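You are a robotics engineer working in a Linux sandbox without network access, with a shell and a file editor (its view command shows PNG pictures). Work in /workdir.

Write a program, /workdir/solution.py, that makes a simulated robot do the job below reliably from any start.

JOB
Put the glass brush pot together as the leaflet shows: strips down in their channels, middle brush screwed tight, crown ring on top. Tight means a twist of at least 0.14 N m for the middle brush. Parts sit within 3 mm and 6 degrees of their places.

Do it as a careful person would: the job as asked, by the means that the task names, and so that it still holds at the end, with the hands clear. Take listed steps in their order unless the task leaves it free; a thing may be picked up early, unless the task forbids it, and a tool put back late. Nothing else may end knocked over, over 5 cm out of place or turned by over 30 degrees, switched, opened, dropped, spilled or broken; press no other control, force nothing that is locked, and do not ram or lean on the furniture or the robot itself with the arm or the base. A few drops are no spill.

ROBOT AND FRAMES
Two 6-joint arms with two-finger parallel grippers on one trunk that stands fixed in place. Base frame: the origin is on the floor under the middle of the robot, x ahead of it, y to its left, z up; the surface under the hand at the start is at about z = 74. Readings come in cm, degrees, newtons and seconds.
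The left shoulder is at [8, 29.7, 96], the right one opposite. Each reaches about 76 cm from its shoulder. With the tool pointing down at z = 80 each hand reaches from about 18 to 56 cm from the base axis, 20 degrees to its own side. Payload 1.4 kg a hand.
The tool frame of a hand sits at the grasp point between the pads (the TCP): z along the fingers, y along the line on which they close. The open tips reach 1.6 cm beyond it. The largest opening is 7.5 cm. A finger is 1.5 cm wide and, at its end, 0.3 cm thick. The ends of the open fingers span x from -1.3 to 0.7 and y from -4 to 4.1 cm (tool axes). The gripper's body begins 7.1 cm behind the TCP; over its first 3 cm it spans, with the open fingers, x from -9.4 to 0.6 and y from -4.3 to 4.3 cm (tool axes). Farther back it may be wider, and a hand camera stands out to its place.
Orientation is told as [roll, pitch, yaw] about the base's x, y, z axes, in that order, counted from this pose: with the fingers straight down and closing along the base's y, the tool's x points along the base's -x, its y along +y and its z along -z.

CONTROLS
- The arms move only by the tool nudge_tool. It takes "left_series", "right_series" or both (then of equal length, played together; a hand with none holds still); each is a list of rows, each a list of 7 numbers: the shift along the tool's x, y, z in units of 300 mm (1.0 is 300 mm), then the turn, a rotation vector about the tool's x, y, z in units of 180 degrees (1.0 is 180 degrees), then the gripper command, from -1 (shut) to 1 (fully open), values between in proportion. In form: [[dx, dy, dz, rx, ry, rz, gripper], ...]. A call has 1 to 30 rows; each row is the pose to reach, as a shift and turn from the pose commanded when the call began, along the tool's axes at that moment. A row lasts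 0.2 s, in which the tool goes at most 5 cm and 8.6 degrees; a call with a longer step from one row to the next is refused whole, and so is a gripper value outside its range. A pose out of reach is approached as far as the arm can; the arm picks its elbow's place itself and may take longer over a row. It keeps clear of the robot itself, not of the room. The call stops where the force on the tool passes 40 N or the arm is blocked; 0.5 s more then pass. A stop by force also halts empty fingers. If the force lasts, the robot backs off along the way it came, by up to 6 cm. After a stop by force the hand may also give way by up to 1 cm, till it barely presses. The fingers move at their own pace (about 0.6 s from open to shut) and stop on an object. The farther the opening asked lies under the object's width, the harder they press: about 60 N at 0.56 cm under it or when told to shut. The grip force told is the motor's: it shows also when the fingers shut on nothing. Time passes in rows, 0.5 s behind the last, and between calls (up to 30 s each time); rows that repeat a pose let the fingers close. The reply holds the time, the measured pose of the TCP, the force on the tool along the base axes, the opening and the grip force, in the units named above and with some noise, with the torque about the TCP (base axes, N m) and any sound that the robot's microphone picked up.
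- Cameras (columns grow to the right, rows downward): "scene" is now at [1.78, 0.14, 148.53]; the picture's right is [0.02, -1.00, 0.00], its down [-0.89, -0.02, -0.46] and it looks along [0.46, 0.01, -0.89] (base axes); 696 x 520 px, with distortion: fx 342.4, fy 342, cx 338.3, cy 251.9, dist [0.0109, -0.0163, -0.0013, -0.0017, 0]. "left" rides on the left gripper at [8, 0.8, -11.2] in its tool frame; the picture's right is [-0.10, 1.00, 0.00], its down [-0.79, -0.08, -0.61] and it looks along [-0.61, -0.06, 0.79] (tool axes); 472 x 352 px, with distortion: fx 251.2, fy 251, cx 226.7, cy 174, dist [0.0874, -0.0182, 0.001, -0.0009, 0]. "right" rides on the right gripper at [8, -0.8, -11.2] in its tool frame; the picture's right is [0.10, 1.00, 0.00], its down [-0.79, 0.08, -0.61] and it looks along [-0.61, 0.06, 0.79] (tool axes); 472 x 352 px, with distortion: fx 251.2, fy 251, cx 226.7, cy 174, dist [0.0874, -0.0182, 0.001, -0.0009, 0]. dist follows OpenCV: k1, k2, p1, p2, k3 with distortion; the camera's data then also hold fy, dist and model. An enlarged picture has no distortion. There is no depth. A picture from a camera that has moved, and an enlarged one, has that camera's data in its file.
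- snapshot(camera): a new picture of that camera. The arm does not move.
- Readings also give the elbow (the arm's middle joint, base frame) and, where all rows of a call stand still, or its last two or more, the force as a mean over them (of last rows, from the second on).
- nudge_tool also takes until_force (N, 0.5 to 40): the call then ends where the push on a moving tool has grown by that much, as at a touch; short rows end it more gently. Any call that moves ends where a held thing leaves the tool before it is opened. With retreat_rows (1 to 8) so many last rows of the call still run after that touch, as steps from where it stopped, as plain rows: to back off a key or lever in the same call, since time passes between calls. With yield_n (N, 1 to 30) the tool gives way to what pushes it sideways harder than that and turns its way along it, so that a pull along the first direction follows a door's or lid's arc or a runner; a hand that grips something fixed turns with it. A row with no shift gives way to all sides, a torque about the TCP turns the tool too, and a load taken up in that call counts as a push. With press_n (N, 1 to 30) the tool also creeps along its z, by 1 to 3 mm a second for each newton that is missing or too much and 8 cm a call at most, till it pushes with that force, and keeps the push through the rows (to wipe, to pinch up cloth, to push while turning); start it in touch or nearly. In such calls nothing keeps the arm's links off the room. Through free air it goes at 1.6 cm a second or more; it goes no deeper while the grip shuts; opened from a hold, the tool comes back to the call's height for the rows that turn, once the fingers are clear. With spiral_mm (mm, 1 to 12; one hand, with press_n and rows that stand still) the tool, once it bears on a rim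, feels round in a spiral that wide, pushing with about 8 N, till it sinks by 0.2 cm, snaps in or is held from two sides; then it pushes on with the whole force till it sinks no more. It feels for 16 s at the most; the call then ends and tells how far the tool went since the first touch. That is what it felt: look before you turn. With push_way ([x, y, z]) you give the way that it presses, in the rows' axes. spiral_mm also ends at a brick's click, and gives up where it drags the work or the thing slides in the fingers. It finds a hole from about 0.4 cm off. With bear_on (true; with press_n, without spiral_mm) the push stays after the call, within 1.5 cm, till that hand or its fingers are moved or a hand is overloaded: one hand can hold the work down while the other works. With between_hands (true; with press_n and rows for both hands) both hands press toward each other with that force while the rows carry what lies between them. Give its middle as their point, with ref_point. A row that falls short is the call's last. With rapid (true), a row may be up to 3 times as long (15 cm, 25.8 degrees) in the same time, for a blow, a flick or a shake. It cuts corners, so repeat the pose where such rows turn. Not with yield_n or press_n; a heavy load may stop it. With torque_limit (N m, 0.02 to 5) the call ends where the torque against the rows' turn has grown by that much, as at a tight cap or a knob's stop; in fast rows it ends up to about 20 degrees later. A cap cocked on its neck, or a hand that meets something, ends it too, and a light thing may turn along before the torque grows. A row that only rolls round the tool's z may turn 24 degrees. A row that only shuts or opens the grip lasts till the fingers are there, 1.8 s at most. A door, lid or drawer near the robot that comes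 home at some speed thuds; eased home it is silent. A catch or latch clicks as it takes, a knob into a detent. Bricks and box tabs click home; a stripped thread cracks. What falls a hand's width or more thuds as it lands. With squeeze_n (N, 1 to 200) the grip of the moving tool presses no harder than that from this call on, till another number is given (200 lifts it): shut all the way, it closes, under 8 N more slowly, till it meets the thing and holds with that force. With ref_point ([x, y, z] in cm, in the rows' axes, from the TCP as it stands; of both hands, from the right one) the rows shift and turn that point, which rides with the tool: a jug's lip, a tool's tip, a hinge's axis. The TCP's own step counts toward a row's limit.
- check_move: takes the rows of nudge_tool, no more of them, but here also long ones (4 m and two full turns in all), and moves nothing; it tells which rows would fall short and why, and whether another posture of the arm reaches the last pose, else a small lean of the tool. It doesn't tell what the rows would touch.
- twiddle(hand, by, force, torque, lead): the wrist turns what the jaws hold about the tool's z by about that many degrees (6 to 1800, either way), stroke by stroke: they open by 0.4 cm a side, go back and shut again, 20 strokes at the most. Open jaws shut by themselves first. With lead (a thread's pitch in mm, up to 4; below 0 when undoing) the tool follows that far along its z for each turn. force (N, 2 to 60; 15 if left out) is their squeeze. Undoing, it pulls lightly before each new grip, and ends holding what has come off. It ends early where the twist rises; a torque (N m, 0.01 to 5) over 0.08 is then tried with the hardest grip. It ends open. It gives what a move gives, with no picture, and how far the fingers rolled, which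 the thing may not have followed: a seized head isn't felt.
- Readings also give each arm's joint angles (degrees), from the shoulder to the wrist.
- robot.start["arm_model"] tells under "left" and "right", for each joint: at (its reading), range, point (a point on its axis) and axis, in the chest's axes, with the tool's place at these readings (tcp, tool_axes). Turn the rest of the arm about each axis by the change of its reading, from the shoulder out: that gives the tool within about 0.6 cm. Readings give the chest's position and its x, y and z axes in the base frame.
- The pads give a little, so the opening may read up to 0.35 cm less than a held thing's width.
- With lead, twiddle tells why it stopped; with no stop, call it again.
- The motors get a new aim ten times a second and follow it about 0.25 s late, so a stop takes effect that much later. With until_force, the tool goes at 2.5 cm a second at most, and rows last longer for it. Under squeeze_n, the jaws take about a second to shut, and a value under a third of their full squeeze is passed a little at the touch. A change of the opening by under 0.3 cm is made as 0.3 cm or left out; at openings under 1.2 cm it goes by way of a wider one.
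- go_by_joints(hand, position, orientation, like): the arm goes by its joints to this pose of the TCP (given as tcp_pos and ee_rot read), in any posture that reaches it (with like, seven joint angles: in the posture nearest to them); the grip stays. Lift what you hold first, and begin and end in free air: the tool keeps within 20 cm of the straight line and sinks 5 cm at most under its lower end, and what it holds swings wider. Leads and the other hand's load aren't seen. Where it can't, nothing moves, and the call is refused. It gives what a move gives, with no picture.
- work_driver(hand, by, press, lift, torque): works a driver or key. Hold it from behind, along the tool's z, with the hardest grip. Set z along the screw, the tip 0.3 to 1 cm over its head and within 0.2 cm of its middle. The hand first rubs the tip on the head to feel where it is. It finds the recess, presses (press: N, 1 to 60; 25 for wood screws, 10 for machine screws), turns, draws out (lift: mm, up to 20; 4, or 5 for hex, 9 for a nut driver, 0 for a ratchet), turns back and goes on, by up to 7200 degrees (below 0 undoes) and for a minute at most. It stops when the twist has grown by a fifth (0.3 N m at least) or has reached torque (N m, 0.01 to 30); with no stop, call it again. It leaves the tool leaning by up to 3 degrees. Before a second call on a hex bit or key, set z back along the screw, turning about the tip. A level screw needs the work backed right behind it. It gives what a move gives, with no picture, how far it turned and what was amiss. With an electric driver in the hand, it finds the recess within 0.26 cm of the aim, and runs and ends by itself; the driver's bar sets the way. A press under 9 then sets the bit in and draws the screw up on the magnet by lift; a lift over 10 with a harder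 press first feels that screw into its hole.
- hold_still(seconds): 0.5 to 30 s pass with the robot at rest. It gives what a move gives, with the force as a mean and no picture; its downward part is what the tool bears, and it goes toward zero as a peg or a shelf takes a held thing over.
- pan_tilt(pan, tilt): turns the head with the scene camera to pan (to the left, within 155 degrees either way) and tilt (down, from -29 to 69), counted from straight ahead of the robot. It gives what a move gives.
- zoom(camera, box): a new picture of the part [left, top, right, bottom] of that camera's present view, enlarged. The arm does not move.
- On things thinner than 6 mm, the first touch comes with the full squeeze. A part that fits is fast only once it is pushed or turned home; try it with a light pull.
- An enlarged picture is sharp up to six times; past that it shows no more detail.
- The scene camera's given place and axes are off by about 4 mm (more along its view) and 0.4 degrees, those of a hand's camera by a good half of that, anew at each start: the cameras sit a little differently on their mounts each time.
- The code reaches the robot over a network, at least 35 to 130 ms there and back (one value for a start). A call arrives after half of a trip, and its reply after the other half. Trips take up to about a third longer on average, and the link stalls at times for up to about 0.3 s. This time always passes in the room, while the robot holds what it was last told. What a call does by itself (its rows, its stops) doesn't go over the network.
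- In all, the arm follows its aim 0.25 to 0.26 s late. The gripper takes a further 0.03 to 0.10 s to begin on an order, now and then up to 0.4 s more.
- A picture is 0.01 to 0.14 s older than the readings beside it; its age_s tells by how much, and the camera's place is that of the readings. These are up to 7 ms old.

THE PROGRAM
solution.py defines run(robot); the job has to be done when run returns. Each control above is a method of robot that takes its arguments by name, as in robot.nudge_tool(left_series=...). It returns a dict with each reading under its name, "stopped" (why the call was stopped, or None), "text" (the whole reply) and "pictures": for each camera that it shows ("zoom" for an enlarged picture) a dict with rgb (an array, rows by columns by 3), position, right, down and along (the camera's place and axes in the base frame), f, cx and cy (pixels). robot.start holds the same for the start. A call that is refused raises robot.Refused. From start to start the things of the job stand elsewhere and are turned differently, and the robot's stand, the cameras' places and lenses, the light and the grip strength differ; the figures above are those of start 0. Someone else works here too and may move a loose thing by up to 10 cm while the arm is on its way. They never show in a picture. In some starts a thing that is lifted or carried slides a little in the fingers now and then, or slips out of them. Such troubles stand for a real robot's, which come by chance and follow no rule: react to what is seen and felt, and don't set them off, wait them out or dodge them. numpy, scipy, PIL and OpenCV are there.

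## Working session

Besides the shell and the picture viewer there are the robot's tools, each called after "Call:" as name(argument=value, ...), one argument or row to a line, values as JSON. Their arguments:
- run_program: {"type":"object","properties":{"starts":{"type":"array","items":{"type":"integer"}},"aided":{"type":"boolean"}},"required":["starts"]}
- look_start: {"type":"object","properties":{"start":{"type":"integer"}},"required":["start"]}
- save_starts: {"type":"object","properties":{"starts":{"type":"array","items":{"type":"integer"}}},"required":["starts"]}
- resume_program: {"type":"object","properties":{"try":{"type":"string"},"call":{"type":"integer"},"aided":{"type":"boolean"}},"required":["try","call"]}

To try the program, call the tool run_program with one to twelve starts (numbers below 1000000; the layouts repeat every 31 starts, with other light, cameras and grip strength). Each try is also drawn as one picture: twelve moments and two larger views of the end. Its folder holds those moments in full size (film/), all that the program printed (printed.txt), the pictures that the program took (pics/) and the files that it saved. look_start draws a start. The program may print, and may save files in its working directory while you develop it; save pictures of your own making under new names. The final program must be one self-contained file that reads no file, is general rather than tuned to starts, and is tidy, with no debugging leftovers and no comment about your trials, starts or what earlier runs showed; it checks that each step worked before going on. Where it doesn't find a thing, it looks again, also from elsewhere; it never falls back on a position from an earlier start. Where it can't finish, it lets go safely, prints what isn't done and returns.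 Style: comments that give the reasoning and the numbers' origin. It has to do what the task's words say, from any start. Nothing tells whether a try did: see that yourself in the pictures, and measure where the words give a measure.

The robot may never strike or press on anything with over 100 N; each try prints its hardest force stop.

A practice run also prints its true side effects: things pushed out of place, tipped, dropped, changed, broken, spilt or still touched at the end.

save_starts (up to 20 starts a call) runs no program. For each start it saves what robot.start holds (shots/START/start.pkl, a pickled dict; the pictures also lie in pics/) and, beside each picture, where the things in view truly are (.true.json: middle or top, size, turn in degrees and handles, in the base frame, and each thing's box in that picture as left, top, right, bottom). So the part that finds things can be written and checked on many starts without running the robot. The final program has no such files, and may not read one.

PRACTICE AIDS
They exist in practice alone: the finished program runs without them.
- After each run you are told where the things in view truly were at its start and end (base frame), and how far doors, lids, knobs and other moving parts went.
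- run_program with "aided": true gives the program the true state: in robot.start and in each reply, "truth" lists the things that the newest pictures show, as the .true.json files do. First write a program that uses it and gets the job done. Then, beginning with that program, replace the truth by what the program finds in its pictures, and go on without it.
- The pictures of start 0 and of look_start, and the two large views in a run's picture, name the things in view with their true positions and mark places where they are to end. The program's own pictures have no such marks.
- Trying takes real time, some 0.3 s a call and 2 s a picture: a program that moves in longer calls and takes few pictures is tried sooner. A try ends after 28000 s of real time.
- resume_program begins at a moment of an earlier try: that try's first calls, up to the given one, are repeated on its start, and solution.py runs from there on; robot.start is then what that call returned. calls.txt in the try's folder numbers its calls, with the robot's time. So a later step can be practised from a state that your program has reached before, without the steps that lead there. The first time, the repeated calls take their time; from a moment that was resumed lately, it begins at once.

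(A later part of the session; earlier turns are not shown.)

Call:
run_program(
  starts=[0,1,5,6,7,14],
  aided=true,
)

```text
start 0: the program ran to its end; ended at 510 s after 367 calls; force stops 0; side effects: none; picture: runs/016_start0/film.png
truly, at the start (base frame, cm): brush pot middle [41.4, 1.9, 82.1], turned 83.0 degrees; brush strip middle [34.2, 29.6, 75.5], turned -11.0 degrees; brush strip middle [51.4, 45.3, 75.1], turned -67.0 degrees; brush strip middle [24.8, 14.1, 75.7], turned -112.0 degrees; brush strip middle [29.8, 33.4, 75.9], turned -172.0 degrees; brush strip middle [60.5, 27.2, 75.6], turned 179.0 degrees; brush strip middle [37.0, 45.0, 75.1], turned 109.0 degrees; crown ring middle [49.0, -35.4, 75.9], turned -70.0 degrees; middle brush middle [25.4, -21.5, 76.5], turned -11.0 degrees; strip tray middle [42.6, 26.8, 76.2], turned -84.0 degrees
truly, at the end (base frame, cm): brush pot middle [41.4, 1.9, 82.1], turned 83.0 degrees; brush strip middle [38.0, -2.5, 82.3], turned 142.0 degrees; brush strip middle [43.5, -3.3, 82.3], turned -157.0 degrees; brush strip middle [39.2, 7.1, 82.3], turned 24.0 degrees; brush strip middle [35.9, 2.6, 82.3], turned 83.0 degrees; brush strip middle [60.5, 27.2, 75.6], turned 179.0 degrees; brush strip middle [47.0, 1.1, 82.3], turned -98.0 degrees; crown ring middle [49.0, -35.4, 75.9], turned -70.0 degrees; middle brush middle [25.4, -21.5, 76.5], turned -11.0 degrees; ring tray middle [47.9, -36.7, 76.7], turned -92.0 degrees; strip tray middle [42.6, 26.8, 76.2], turned -84.0 degrees
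Setback: the strip slipped out of the right hand.
Setback: no strip is within reach.
Setback: no strip is within reach.
Setback: no strip is within reach.
Setback: no strip is within reach.
Setback: no strip is within reach.
Setback: no strip is within reach.
Setback: no strip is within reach.
Setback: no strip is within reach.
Setback: no strip is within reach.
Setback: no strip is within reach.
Setback: no strip is within reach.
Setback: no strip is within reach.
Setback: no strip is within reach.
Setback: no strip is within reach.
Setback: no strip is within reach.
Setback: no strip is within reach.
Setback: no strip is within reach.
Setback: no strip is within reach.
Setback: no strip is within reach.
Setback: no strip is within reach.
Not done: strips down in their channels; middle brush on its post; middle brush tight; crown ring on top.

start 1: the program ran to its end; ended at 405 s after 296 calls; force stops 0; side effects: none; picture: runs/016_start1/film.png
truly, at the start (base frame, cm): brush pot middle [52.2, -15.3, 82.1], turned -172.0 degrees; brush strip middle [53.1, 14.0, 75.5], turned 161.0 degrees; brush strip middle [44.5, 22.0, 77.0], turned 82.0 degrees; brush strip middle [58.9, -2.0, 75.8], turned -130.0 degrees; brush strip middle [33.1, 16.0, 75.1], turned 169.0 degrees; brush strip middle [58.6, 26.9, 75.7], turned 80.0 degrees; brush strip middle [46.6, 0.4, 75.7], turned -88.0 degrees; crown ring middle [53.6, -44.6, 75.9], turned -89.0 degrees; middle brush middle [31.7, -37.8, 76.6], turned 150.0 degrees; ring tray middle [49.6, -43.1, 76.7], turned -89.0 degrees
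truly, at the end (base frame, cm): brush pot middle [52.2, -15.3, 82.1], turned -172.0 degrees; brush strip middle [53.1, 14.0, 75.5], turned 161.0 degrees; brush strip middle [51.4, -9.8, 82.3], turned 8.0 degrees; brush strip middle [58.9, -2.0, 75.8], turned -130.0 degrees; brush strip middle [56.6, -11.9, 82.3], turned -52.0 degrees; brush strip middle [47.8, -18.8, 82.3], turned 128.0 degrees; brush strip middle [47.0, -13.2, 82.3], turned 68.0 degrees; crown ring middle [53.6, -44.6, 75.9], turned -89.0 degrees; middle brush middle [31.7, -37.8, 76.6], turned 150.0 degrees; ring tray middle [49.6, -43.1, 76.7], turned -89.0 degrees
Setback: no strip is within reach.
Setback: no strip is within reach.
Setback: no strip is within reach.
Setback: no strip is within reach.
Setback: no strip is within reach.
Setback: no strip is within reach.
Setback: no strip is within reach.
Setback: no strip is within reach.
Setback: no strip is within reach.
Setback: no strip is within reach.
Setback: no strip is within reach.
Setback: no strip is within reach.
Setback: no strip is within reach.
Setback: no strip is within reach.
Setback: no strip is within reach.
Setback: no strip is within reach.
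Setback: no strip is within reach.
Setback: no strip is within reach.
Setback: no strip is within reach.
Setback: no strip is within reach.
Setback: no strip is within reach.
Not done: strips down in their channels; middle brush on its post; middle brush tight; crown ring on top.

start 5: the program ran to its end; ended at 516 s after 368 calls; force stops 0; side effects: none; picture: runs/016_start5/film.png
truly, at the start (base frame, cm): brush pot middle [44.5, -0.5, 82.1], turned -1.0 degrees; brush strip middle [42.0, 33.3, 76.1], turned 133.0 degrees; brush strip middle [49.8, 44.0, 75.1], turned -127.0 degrees; brush strip middle [52.1, 32.2, 76.1], turned 120.0 degrees; brush strip middle [62.1, 25.4, 75.8], turned -11.0 degrees; brush strip middle [38.1, 22.6, 76.1], turned 153.0 degrees; brush strip middle [52.7, 23.8, 75.5], turned -25.0 degrees; crown ring middle [51.0, -45.3, 75.9], turned 66.0 degrees; middle brush middle [31.1, -28.3, 76.5], turned -39.0 degrees; strip tray middle [48.7, 25.8, 76.2], turned -107.0 degrees
truly, at the end (base frame, cm): brush pot middle [44.5, -0.5, 82.1], turned -1.0 degrees; brush strip middle [39.6, 2.3, 82.3], turned 57.0 degrees; brush strip middle [39.6, -3.2, 82.3], turned 119.0 degrees; brush strip middle [44.4, -6.1, 82.3], turned 179.0 degrees; brush strip middle [62.1, 25.4, 75.8], turned -11.0 degrees; brush strip middle [44.6, 5.1, 82.3], turned 0.0 degrees; brush strip middle [49.4, 2.2, 82.3], turned -61.0 degrees; crown ring middle [51.0, -45.3, 75.9], turned 66.0 degrees; middle brush middle [31.1, -28.3, 76.5], turned -39.0 degrees; ring tray middle [51.3, -43.2, 76.7], turned -95.0 degrees
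Setback: the strip missed its place.
Setback: no strip is within reach.
Setback: no strip is within reach.
Setback: no strip is within reach.
Setback: no strip is within reach.
Setback: no strip is within reach.
Setback: no strip is within reach.
Setback: no strip is within reach.
Setback: no strip is within reach.
Setback: no strip is within reach.
Setback: no strip is within reach.
Setback: no strip is within reach.
Setback: no strip is within reach.
Setback: no strip is within reach.
Setback: no strip is within reach.
Setback: no strip is within reach.
Setback: no strip is within reach.
Setback: no strip is within reach.
Setback: no strip is within reach.
Setback: no strip is within reach.
Setback: no strip is within reach.
Not done: strips down in their channels; middle brush on its post; middle brush tight; crown ring on top.

start 6: the program ran to its end; ended at 537 s after 363 calls; force stops 0; side effects: none; picture: runs/016_start6/film.png
truly, at the start (base frame, cm): brush pot middle [43.2, -0.9, 82.1], turned -155.0 degrees; brush strip middle [49.0, 43.4, 75.6], turned -80.0 degrees; brush strip middle [35.8, 43.3, 75.9], turned -124.0 degrees; brush strip middle [32.9, 6.1, 75.5], turned 111.0 degrees; brush strip middle [64.6, 41.8, 75.1], turned 2.0 degrees; brush strip middle [47.5, 35.2, 76.1], turned -2.0 degrees; brush strip middle [50.9, 17.7, 75.8], turned -97.0 degrees; crown ring middle [53.6, -28.9, 75.9], turned -12.0 degrees; middle brush middle [32.0, -22.7, 76.5], turned -20.0 degrees; strip tray middle [48.5, 29.0, 76.2], turned -90.0 degrees; ring tray middle [52.2, -29.0, 76.7], turned -78.0 degrees
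truly, at the end (base frame, cm): brush pot middle [43.2, -0.9, 82.1], turned -155.0 degrees; brush strip middle [40.8, 4.1, 82.3], turned 25.0 degrees; brush strip middle [46.4, 3.7, 82.3], turned -35.0 degrees; brush strip middle [40.1, -5.5, 82.3], turned 145.0 degrees; brush strip middle [64.6, 41.8, 75.1], turned 2.0 degrees; brush strip middle [48.8, -1.4, 82.3], turned -94.0 degrees; brush strip middle [37.7, -0.4, 82.3], turned 85.0 degrees; crown ring middle [53.6, -28.9, 75.9], turned -12.0 degrees; middle brush middle [32.0, -22.7, 76.5], turned -20.0 degrees
Setback: the strip isn't where it was.
Setback: the strip isn't where the hand should hold it.
Setback: no strip is within reach.
Setback: no strip is within reach.
Setback: no strip is within reach.
Setback: no strip is within reach.
Setback: no strip is within reach.
Setback: no strip is within reach.
Setback: no strip is within reach.
Setback: no strip is within reach.
Setback: no strip is within reach.
Setback: no strip is within reach.
Setback: no strip is within reach.
Setback: no strip is within reach.
Setback: no strip is within reach.
Setback: no strip is within reach.
Setback: no strip is within reach.
Setback: no strip is within reach.
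Setback: no strip is within reach.
Setback: no strip is within reach.
Setback: no strip is within reach.
Not done: strips down in their channels; middle brush on its post; middle brush tight; crown ring on top.

start 7: the program ran to its end; ended at 948 s after 628 calls; force stops 0; side effects: none; picture: runs/016_start7/film.png
truly, at the start (base frame, cm): brush pot middle [54.6, -1.1, 82.1], turned -118.0 degrees; brush strip middle [47.5, 29.4, 75.5], turned 161.0 degrees; brush strip middle [34.9, 30.6, 75.5], turned 170.0 degrees; brush strip middle [62.9, 41.6, 76.4], turned -115.0 degrees; brush strip middle [39.6, 28.2, 77.0], turned 162.0 degrees; brush strip middle [39.1, 54.2, 75.7], turned 179.0 degrees; brush strip middle [44.3, 43.8, 76.0], turned 150.0 degrees; crown ring middle [51.3, -32.6, 75.9], turned -99.0 degrees; middle brush middle [32.7, -18.1, 76.5], turned 164.0 degrees; strip tray middle [46.1, 34.5, 76.2], turned -90.0 degrees; ring tray middle [47.6, -30.5, 76.7], turned -99.0 degrees
truly, at the end (base frame, cm): brush pot middle [54.6, -1.1, 82.1], turned -118.0 degrees; brush strip middle [54.8, -6.6, 82.3], turned -178.0 degrees; brush strip middle [59.3, 1.9, 82.3], turned -58.0 degrees; brush strip middle [54.3, 4.6, 82.3], turned 2.0 degrees; brush strip middle [49.6, 1.5, 82.3], turned 62.0 degrees; brush strip middle [49.8, -4.0, 82.3], turned 122.0 degrees; brush strip middle [59.5, -3.7, 82.3], turned -118.0 degrees; crown ring middle [54.6, -1.0, 87.7], turned -2.0 degrees; middle brush middle [54.6, -1.1, 83.5], turned -99.0 degrees; strip tray middle [46.1, 34.5, 76.2], turned -90.0 degrees; ring tray middle [47.8, -30.6, 76.7], turned -99.0 degrees
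Setback: the strip isn't where the hand should hold it.
Setback: the pot has been moved.
Setback: no crown ring is within reach.
Setback: the pot isn't to be seen.
Setback: the pot isn't to be seen.
Setback: the pot isn't to be seen.
Setback: the pot isn't to be seen.
Setback: the pot isn't to be seen.
Setback: the pot isn't to be seen.
Setback: the pot isn't to be seen.
Not done: crown ring on top.

start 14: the program ran to its end; ended at 1229 s after 794 calls; force stops 0; side effects: none; picture: runs/016_start14/film.png
truly, at the start (base frame, cm): brush pot middle [50.4, -8.3, 82.1], turned -122.0 degrees; brush strip middle [40.5, 28.7, 75.5], turned 20.0 degrees; brush strip middle [45.2, 21.8, 77.3], turned 162.0 degrees; brush strip middle [63.2, 20.6, 76.3], turned -68.0 degrees; brush strip middle [48.0, 20.6, 75.5], turned 167.0 degrees; brush strip middle [52.9, 22.4, 76.1], turned 9.0 degrees; brush strip middle [55.4, 28.3, 76.1], turned 44.0 degrees; crown ring middle [54.2, -42.0, 75.9], turned -101.0 degrees; middle brush middle [42.3, -32.1, 82.1], turned -101.0 degrees; ring tray middle [50.6, -39.8, 76.7], turned -101.0 degrees; strip tray middle [52.8, 27.9, 76.2], turned -72.0 degrees
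truly, at the end (base frame, cm): brush pot middle [50.4, -8.3, 82.1], turned -122.0 degrees; brush strip middle [55.1, -11.3, 82.3], turned -122.0 degrees; brush strip middle [55.3, -5.7, 82.3], turned -62.0 degrees; brush strip middle [50.7, -2.7, 82.3], turned -2.0 degrees; brush strip middle [50.2, -13.9, 82.3], turned 178.0 degrees; brush strip middle [45.4, -10.8, 82.3], turned 118.0 degrees; crown ring middle [50.5, -8.2, 87.7], turned -32.0 degrees; middle brush middle [50.4, -8.3, 83.5], turned 25.0 degrees; ring tray middle [50.6, -39.8, 76.7], turned -101.0 degrees
Setback: the strip missed its place.
Setback: the strip missed its place.
Setback: the strip missed its place.
Setback: the strip missed its place.
Setback: the strip missed its place.
Setback: no crown ring is within reach.
Setback: the pot isn't to be seen.
Setback: the pot isn't to be seen.
Setback: the pot isn't to be seen.
Setback: the pot isn't to be seen.
Setback: the pot isn't to be seen.
Setback: the pot isn't to be seen.
Setback: the pot isn't to be seen.
Setback: the pot isn't to be seen.
Not done: crown ring on top.
```

View /workdir/runs/016_start0/film.png

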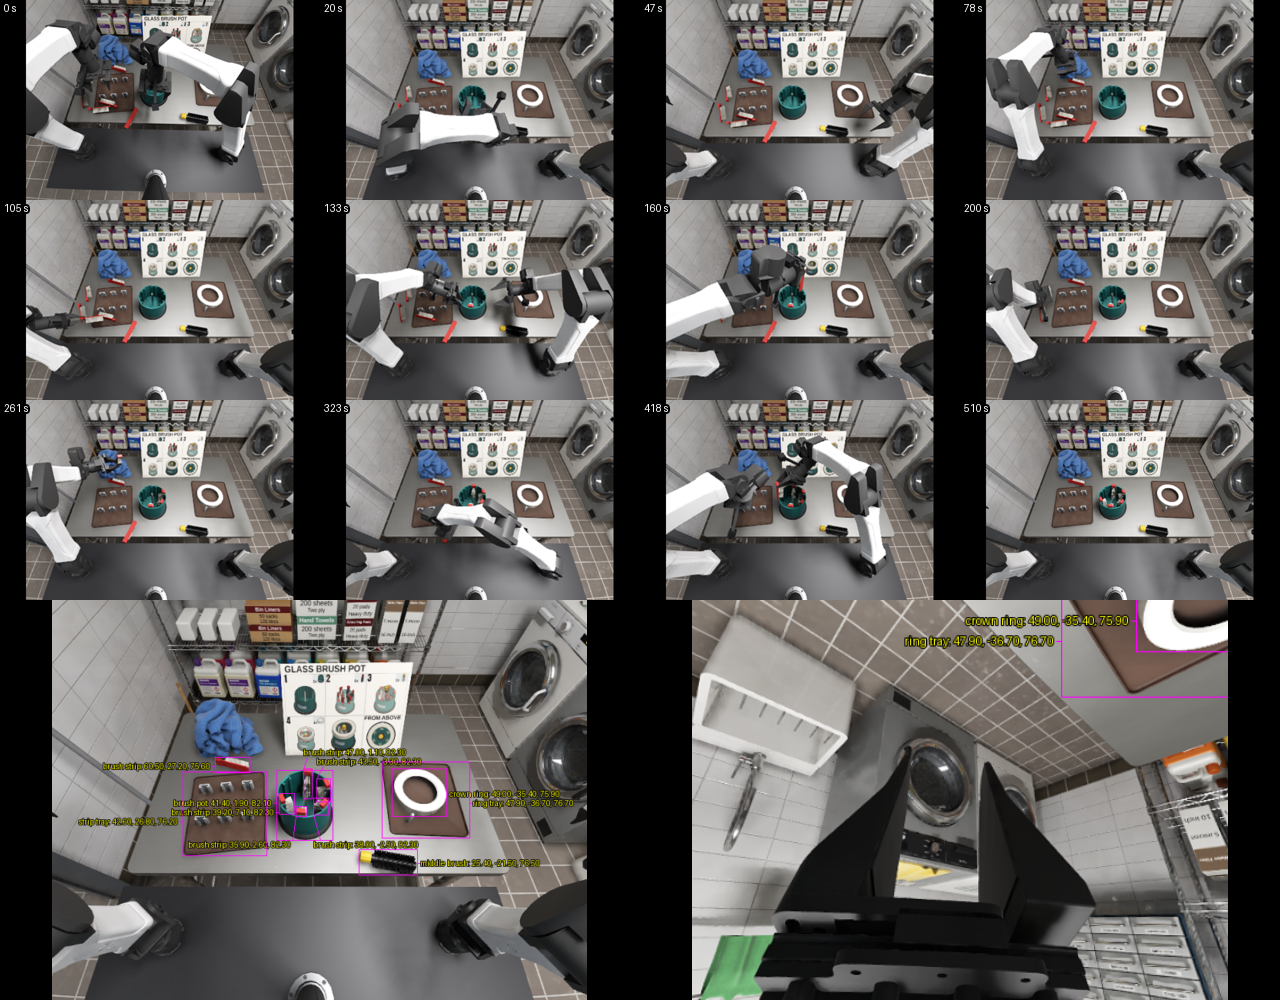

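```bash
cd /workdir; for s in 7; do grep -v "reach \|cal \|recog" runs/016_start$s/trace.txt | cut -c1-190 | head -150; done
```

```text
[38 t49 r96 c10] located BRUSH [ 32.57 -18.33  76.62] z [ 0.28  0.96 -0.01] x [-0.03 -0.01 -1.  ] share 0.68 like 58.69
[43 t57 r112 c13] located RING [ 51.22 -32.83  76.12] z [ 0.01 -0.    1.  ] x [ 0.1  -0.99 -0.  ] share 0.66 like 136.03
[45 t62 r117 c13]   pot now [ 0. -0.  0.] [ 0. -0.  0.] share 0.98 tried 372.00
[46 t62 r120 c15] SEATS strip [0, 1, 2, 3, 4, 5] 0.00/0/0.00 0.00/0/0.00 0.00/0/0.00 0.00/0/0.00 0.00/0/0.00 0.00/0/0.00
[55 t71 r154 c22] located STRIP [34.75 30.46 75.59] z [ 0.12  0.99 -0.  ] x [ 0.99 -0.12 -0.1 ] share 0.95 like 22.76
[57 t75 r164 c24] located STRIP [38.95 54.13 75.69] z [ 0.01  1.   -0.  ] x [ 0.03 -0.01 -1.  ] share 0.95 like 30.56
[59 t79 r176 c27] located STRIP [62.9  41.63 76.26] z [-0.89  0.43  0.13] x [-0.14  0.01 -0.99] share 0.95 like 28.53
[61 t84 r190 c31] located STRIP [47.3  29.18 75.68] z [ 0.28  0.96 -0.01] x [ 0.96 -0.28 -0.09] share 0.88 like 23.72
[63 t88 r202 c33] located STRIP [44.17 43.84 75.94] z [-0.84  0.53  0.06] x [ 0.53  0.85 -0.01] share 0.84 like 21.58
[65 t92 r215 c36] located STRIP [39.54 28.09 76.89] z [0.3  0.93 0.18] x [ 0.12  0.16 -0.98] share 0.89 like 20.49
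[65 t92 r217 c38] TAKE left STRIP [39.19 27.77 77.01] w2.4 z12.2 lean60 open 4.80 q [ 19.  42.   5. -39. -18.  51.]
[70 t104 r240 c39]   gap 2.34
[71 t106 r246 c39] LINE UP left [48.44  1.89 75.7 ] q [-35.  12.  17. -89.   5.   5.]
[74 t112 r265 c39]   pot now [-0.  0.  0.] [-0.  -0.   0.1] share 0.94 tried 303.00
[78 t116 r282 c42]   held off seat [-0.06 -0.08 13.83] [0.  0.7 3.3] vs truth [ 0.08 -0.04  0.22]
[81 t118 r292 c42]   held off seat [ 0.   -0.13 11.73] [ 0.1 -0.   0.1] vs truth [ 0.11 -0.05  0.13]
[85 t122 r304 c43]   held off seat [0.04 0.03 9.15] [ 0.1  0.  -0.3] vs truth [ 0.12 -0.13  0.05]
[88 t129 r314 c43]   released at 0.70
[91 t134 r322 c43]   pot now [-0. -0.  0.] [-0. -0.  0.] share 0.95 tried 356.00
[92 t134 r325 c45] SEATS strip [0, 1, 3, 4, 5] 0.00/0/0.00 0.00/0/0.00 0.97/30/0.17 0.00/0/0.00 0.00/0/0.00 0.00/0/0.00
[95 t139 r333 c46] TAKE left STRIP [34.37 30.08 75.53] w1.3 z12.2 lean75 open 3.70 q [ 26.  38.  21. -47. -10.  57.]
[100 t147 r348 c47]   gap 1.22
[101 t148 r352 c47] LINE UP left [60.12  2.38 75.7 ] q [ -17.   33.   -2. -102.  -40.  -12.]
[104 t155 r370 c47]   pot now [-0. -0.  0.] [-0.  -0.   0.1] share 0.94 tried 359.00
[108 t160 r388 c50]   held off seat [-0.23  0.04 13.44] [ 1.6 -0.2 -0.1] vs truth [ 0.03 -0.06  0.14]
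[112 t164 r398 c50]   held off seat [-0.11  0.   11.78] [ 0.  -0.   0.5] vs truth [ 0.09 -0.07  0.08]
[121 t170 r415 c51]   held off seat [ 0.13 -0.06 11.66] [-0.2 -0.3  0.3] vs truth [ 0.09 -0.05  0.07]
[124 t173 r423 c52]   held off seat [ 0.11  0.04 11.91] [-0.   0.1 -0.3] vs truth [ 0.01 -0.01  0.11]
[129 t176 r435 c52]   held off seat [ 0.    0.12 11.93] [ 0.2 -0.   0.2] vs truth [ 0.04 -0.1   0.03]
[133 t181 r448 c53]   held off seat [-0.08 -0.03  9.36] [-0.1  0.4  0.2] vs truth [ 0.11 -0.09  0.05]
[136 t188 r463 c53]   released at 0.00
[139 t194 r473 c53]   pot now [-0. -0.  0.] [-0.  -0.   0.1] share 0.91 tried 337.00
[140 t194 r478 c56] SEATS strip [1, 3, 4, 5] 0.93/27/0.10 0.00/0/0.00 0.97/30/0.18 0.00/0/0.00 0.00/0/0.00 0.00/0/0.00
[142 t198 r486 c57] TAKE left STRIP [62.71 41.3  76.38] w2.4 z12.3 lean45 open 4.80 q [ 22.  53. -15. -65. -29. -39.]
[148 t207 r505 c58]   gap 2.31
[149 t209 r513 c58] LINE UP left [54.14  5.51 75.7 ] q [-10.  48. -40. -22. -45. 109.]
[152 t215 r528 c58]   pot now [-0.  0.  0.] [-0.  -0.   0.1] share 0.92 tried 299.00
[156 t220 r544 c61]   held off seat [-0.11  0.19 13.54] [1.3 0.5 1.1] vs truth [ 0.13 -0.09  0.13]
[160 t225 r558 c63]   held off seat [-0.11  0.09 13.54] [1.1 0.6 0.6] vs truth [ 0.05 -0.1   0.13]
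[164 t229 r568 c64]   held off seat [ 0.1   0.06 11.81] [ 0.   0.3 -0. ] vs truth [ 0.13 -0.07  0.1 ]
[168 t232 r578 c64]   held off seat [-0.   -0.16 11.74] [-0.3 -0.1 -0.4] vs truth [ 0.13 -0.13  0.14]
[172 t235 r589 c65]   held off seat [-0.08  0.16  8.93] [ 0.4  0.  -0.1] vs truth [ 0.17 -0.06  0.13]
[175 t242 r601 c65]   released at 0.70
[178 t247 r611 c65]   pot now [-0.  0.  0.] [-0.  -0.   0.1] share 0.90 tried 320.00
[179 t247 r615 c68] SEATS strip [3, 4, 5] 0.97/28/0.10 0.84/32/0.09 0.97/30/0.17 0.00/0/0.00 0.00/0/0.00 0.00/0/0.00
[182 t253 r623 c69] TAKE left STRIP [38.65 54.1  75.76] w2.4 z5.9 lean135 open 4.80 q [ 25.  32.  31. -89.  38.  57.]
[188 t261 r638 c69]   gap 2.28
[190 t269 r656 c70] TAKE right STRIP [38.67 10.44 89.  ] w2.4 z12.2 lean45 open 4.80 q [ 31.  30.   7. -64.  30. -95.]
[196 t277 r677 c71]   gap 2.31
[199 t283 r689 c71] LINE UP right [48.72 -4.85 75.7 ] q [ 30.  18.  -2. -61.   2.   1.]
[202 t288 r705 c71]   pot now [-0.01  0.    0.  ] [-0.  -0.   0.2] share 0.76 tried 283.00
[206 t293 r722 c74]   held off seat [-0.88  0.3  13.85] [-0.3  2.8 -1.8] vs truth [ 0.07 -0.04  0.28]
[213 t299 r736 c75]   held off seat [ 0.11 -0.09 11.84] [ 0.1 -0.1 -0.5] vs truth [ 0.15 -0.02  0.14]
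[218 t303 r747 c76]   held off seat [ 0.03  0.   11.91] [ 0.2 -0.2 -0.1] vs truth [ 0.13 -0.09  0.22]
[222 t307 r759 c76]   held off seat [-0.04  0.07  9.14] [ 0.5 -0.2 -2.1] vs truth [ 0.07 -0.13  0.04]
[225 t314 r771 c76]   released at 0.70
[228 t319 r781 c77]   pot now [-0.01  0.    0.  ] [-0.  -0.   0.1] share 0.88 tried 302.00
[229 t319 r784 c78] SEATS strip [4, 5] 0.93/27/0.10 0.87/33/0.09 0.97/30/0.18 1.00/30/0.15 0.00/0/0.00 0.00/0/0.00
[231 t323 r789 c79] TAKE left STRIP [47.27 29.12 75.64] w3.1 z5.9 lean90 open 5.50 q [  4.  52.  -9. -38.   0.  71.]
[236 t330 r801 c79]   gap 2.94
[238 t338 r819 c79] TAKE right STRIP [33.4   7.28 85.45] w1.3 z12.2 lean45 open 3.70 q [ 31.  31.  13. -81.  61.  23.]
[244 t345 r837 c80]   gap 1.22
[247 t351 r847 c80] LINE UP right [54.7  -7.98 75.7 ] q [ 29.  30. -19. -52. -18. -21.]
[250 t360 r868 c82]   pot now [-0.  0.  0.] [-0.  -0.   0.1] share 0.77 tried 278.00
[254 t364 r884 c85]   held off seat [-0.12 -0.71 13.57] [-1.1 -0.1 -0.2] vs truth [0.13 0.04 0.17]
[259 t370 r895 c86]   held off seat [-0.01  0.17 11.96] [-0.1 -0.  -2.2] vs truth [-0.1  -0.07  0.26]
[263 t374 r909 c87] PRINT Setback: the strip isn't where the hand should hold it.
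[267 t385 r931 c87]   pot now [-0.01  0.    0.  ] [-0.  -0.   0.1] share 0.86 tried 309.00
[268 t385 r934 c89] SEATS strip [4, 5] 1.00/29/0.09 0.87/33/0.09 0.97/30/0.17 1.00/30/0.15 0.00/0/0.00 0.00/0/0.00
[268 t385 r934 c89] LINE UP right [54.7  -7.98 75.7 ] q [ 28.  30. -20. -52. -16. -19.]
[270 t392 r948 c89]   pot now [-0.01 -0.    0.  ] [-0.  -0.   0.1] share 0.77 tried 278.00
[274 t395 r959 c91]   held off seat [-0.05  0.07 13.51] [ 0.8 -0.3  1.5] vs truth [ 0.12 -0.04  0.12]
[280 t400 r973 c91]   held off seat [ 0.04 -0.02 11.85] [-0.1 -0.1 -0.1] vs truth [ 0.04 -0.03  0.15]
[284 t404 r984 c92]   held off seat [ 0.01 -0.06  9.73] [-0.3  0.  -0.1] vs truth [ 0.07 -0.04  0.13]
[287 t410 r996 c92]   released at 0.70
[290 t416 r1006 c92]   pot now [-0.01  0.    0.  ] [-0.  -0.   0.1] share 0.82 tried 288.00
[291 t416 r1009 c94] SEATS strip [5] 0.93/27/0.09 0.87/33/0.08 0.97/30/0.18 1.00/30/0.14 0.92/34/0.15 0.00/0/0.00
[294 t421 r1017 c94] TAKE left STRIP [43.88 43.62 75.89] w3.1 z3.1 lean75 open 5.50 q [ 16.  46.  -1. -53.  -9. -47.]
[300 t428 r1030 c95]   gap 2.90
[303 t437 r1050 c95] TAKE right STRIP [33.35 27.37 87.74] w1.3 z12.2 lean75 open 3.70 q [  48.   61.  -12. -153.   66.   -1.]
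[314 t450 r1086 c97]   gap 1.22
[317 t455 r1097 c97] LINE UP right [60.4  -4.36 75.7 ] q [ 14.  36.  -7. -97.  46.  15.]
[321 t462 r1114 c98]   pot now [-0.01  0.    0.  ] [-0.  -0.   0.1] share 0.79 tried 285.00
[326 t467 r1139 c101]   held off seat [ 0.28 -0.11 13.74] [-0.4 -0.3 -0.3] vs truth [ 0.04 -0.    0.14]
[330 t472 r1149 c102]   held off seat [-0.07  0.03 11.87] [ 0.3  0.3 -0.1] vs truth [0.06 0.01 0.17]
[334 t476 r1161 c102]   held off seat [ 0.05 -0.29  9.32] [-1.4 -0.4  0.1] vs truth [-0.02  0.05  0.12]
[337 t482 r1174 c102]   released at 1.50
[341 t489 r1186 c103]   pot now [-0.01  0.    0.  ] [-0. -0.  0.] share 0.77 tried 266.00
[342 t489 r1189 c104] SEATS strip [] 0.97/28/0.09 0.87/33/0.08 0.97/30/0.17 1.00/30/0.14 0.92/34/0.15 1.00/30/0.11
[345 t494 r1197 c105]   pot now [-0.01  0.01 -0.  ] [-0. -0.  0.] share 0.76 tried 268.00
[346 t494 r1199 c105] SEATS middle brush [0] 0.07/7/0.64
[348 t496 r1204 c106] TAKE right BRUSH [ 32.41 -18.61  76.82] w3.0 z13.9 lean75 open 5.40 q [ 53.  43.  19. -59. -41.  13.]
[360 t510 r1226 c107]   gap 3.14
[361 t512 r1230 c107] LINE UP right [54.42 -1.24 75.7 ] q [ 16.  35. -19. -72.  62.  29.]
[364 t518 r1249 c107]   pot now [-0.01  0.01 -0.  ] [ 0. -0.  0.] share 0.72 tried 237.00
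[366 t522 r1263 c110]   POT NOT SEEN left
[368 t525 r1271 c111]   POT NOT SEEN left
[370 t525 r1275 c111]   held off seat [ 0.04  0.48 16.67] [ 0.8 -1.1 -1.2] vs truth [-0.16  0.01  0.27]
[372 t530 r1286 c113]   POT NOT SEEN left
[376 t553 r1344 c130]   POT NOT SEEN left
[378 t553 r1349 c131]   held off seat [-0.13  0.25 16.57] [ 0.1 -0.5 -2. ] vs truth [-0.1  -0.    0.17]
[381 t556 r1355 c131]   held off seat [-0.02 -0.04 15.16] [-0.2 -0.4 -0.2] vs truth [-0.05  0.04  0.15]
[385 t560 r1365 c132]   held off seat [ 0.05 -0.34 13.5 ] [-0.6 -0.2 -0.4] vs truth [ 0.01 -0.04  0.1 ]
[388 t566 r1379 c132]   released at 0.00
[392 t574 r1390 c132]   pot now [-0.    0.01  0.  ] [-0. -0.  0.] share 0.75 tried 268.00
[393 t574 r1392 c132] SEATS middle brush [] 0.75/72/0.53
[404 t592 r1427 c133] stroke {'torque_limit': 0.3} turned 119.84 gap 3.14 T0 [-0.03 -0.04 -0.02] T [-0.13 -0.16  0.08] [([54.6, -1.1, 83.8], 142.0, 0)]
[412 t607 r1457 c133] stroke {'torque_limit': 0.3} turned 119.17 gap 3.14 T0 [-0.03  0.08  0.05] T [ 0.03 -0.08  0.05] [([54.6, -1.1, 83.8], 23.0, 0)]
[418 t620 r1483 c133] stroke {'torque_limit': 0.3} turned 119.90 gap 3.04 T0 [-0.05 -0.07  0.03] T [0.11 0.19 0.08] [([54.6, -1.1, 83.7], -98.0, 0)]
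[425 t634 r1517 c133] stroke {'torque_limit': 0.3} turned 119.44 gap 3.14 T0 [ 0.05 -0.01 -0.03] T [-0.29  0.02  0.08] [([54.6, -1.1, 83.7], 144.0, 0)]
[433 t648 r1544 c133] stroke {'torque_limit': 0.3} turned 119.82 gap 3.14 T0 [0.03 0.08 0.07] T [-0.16 -0.11  0.13] [([54.6, -1.1, 83.7], 24.0, 0)]
[441 t663 r1570 c133] stroke {'torque_limit': 0.3} turned 119.81 gap 3.04 T0 [-0.07 -0.03  0.03] T [-0.01 -0.03  0.05] [([54.6, -1.1, 83.6], -96.0, 0)]
[447 t676 r1596 c133] stroke {'torque_limit': 0.3} turned 119.66 gap 3.10 T0 [-0.08 -0.07 -0.04] T [-0.22  0.09  0.04] [([54.6, -1.1, 83.6], 146.0, 0)]
[455 t690 r1627 c133] stroke {'torque_limit': 0.3} turned 119.71 gap 3.17 T0 [-0.07 -0.06 -0.02] T [-0.13  0.01  0.08] [([54.6, -1.1, 83.5], 26.0, 0)]
[463 t705 r1651 c134] stroke {'torque_limit': 0.3} turned 119.69 gap 3.10 T0 [0.09 0.05 0.02] T [ 0.02 -0.08  0.26] [([54.6, -1.1, 83.5], -93.0, 0)]
[468 t715 r1666 c134]    ! nudge_tool stopped in row 4 (right hand): the torque grew by the amount asked; the commanded pose is now the measured one 
[469 t715 r1667 c134] stroke {'torque_limit': 0.3} turned 11.88 gap 3.04 T0 [ 0.03 -0.04 -0.17] T [ 0.1  -0.01 -0.09] [([54.6, -1.1, 83.5], -99.0, 0)]
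[473 t720 r1677 c134]   pot now [-0.  0. -0.] [-0. -0.  0.] share 0.75 tried 268.00
[474 t720 r1678 c134] SEATS middle brush [] 0.80/74/0.17
[476 t722 r1681 c134]   pot now [-0.01  0.    0.  ] [-0. -0. -0.] share 0.74 tried 268.00
[477 t722 r1683 c135] SEATS crown ring [0] 0.18/43/0.10
[481 t726 r1693 c138] located RING [ 51.45 -33.03  76.04] z [0.01 0.   1.  ] x [ 0.55 -0.84 -0.  ] share 0.52 like 110.58
[481 t726 r1694 c139] TAKE right RING [ 51.5  -33.01  76.04] w2.9 z-0.9 lean30 open 5.30 q [  6.  57. -21. -49. -26. -61.]
[486 t736 r1705 c139]   gap 2.81
[487 t738 r1709 c139] LINE UP right [54.42 -1.24 89.  ] q [ 33.  44. -29. -39.  19.  35.]
[490 t745 r1730 c141]   pot now [-0.01 -0.   -0.  ] [0.  0.  0.1] share 0.37 tried 139.00
[490 t745 r1730 c141] PRINT Setback: the pot has been moved.
[494 t753 r1751 c141]   pot now [-0.  0. -0.] [-0. -0. -0.] share 0.75 tried 268.00
[495 t753 r1753 c142] SEATS crown ring [0] 0.19/45/0.10
[495 t753 r1753 c142] LINE UP right [54.42 -1.24 89.  ] q [ 37.  49. -37. -41.   3.   3.]
[498 t760 r1776 c143]   pot now [ 0.03 -0.01 -0.  ] [ 0.  -0.   0.2] share 0.24 tried 110.00
[500 t764 r1789 c145]   POT NOT SEEN left
[502 t767 r1802 c146]   POT NOT SEEN left
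[504 t767 r1809 c146]   held off seat [-0.15 -0.14  4.04] [ 0.3 -0.1  0.3] vs truth [0.08 0.   0.29]
[512 t774 r1843 c147]   held off seat [-0.03  0.04  3.07] [0.1 0.4 0. ] vs truth [0.04 0.   0.22]
[516 t778 r1867 c148]   held off seat [0.1  0.02 0.57] [ 0.1 -0.7  0. ] vs truth [0.07 0.   0.22]
[519 t783 r1890 c148]   released at 0.00
[522 t788 r1908 c148]   pot now [0. 0. 0.] [0. 0. 0.] share 0.00 tried 36.00
[523 t788 r1910 c148] SEATS crown ring [0] 0.68/164/0.59
[529 t796 r1937 c152] located RING None
[531 t800 r1957 c155] located RING None
[537 t812 r1994 c158] located RING None
[539 t816 r2011 c161] located RING None
[545 t826 r2047 c165] located RING None
[547 t831 r2063 c167] located RING None
[552 t839 r2092 c171] located RING None
[554 t844 r2109 c173] located RING None
[560 t856 r2147 c176] located RING None
[562 t859 r2161 c178] located RING None
[567 t868 r2190 c181] located RING None
```

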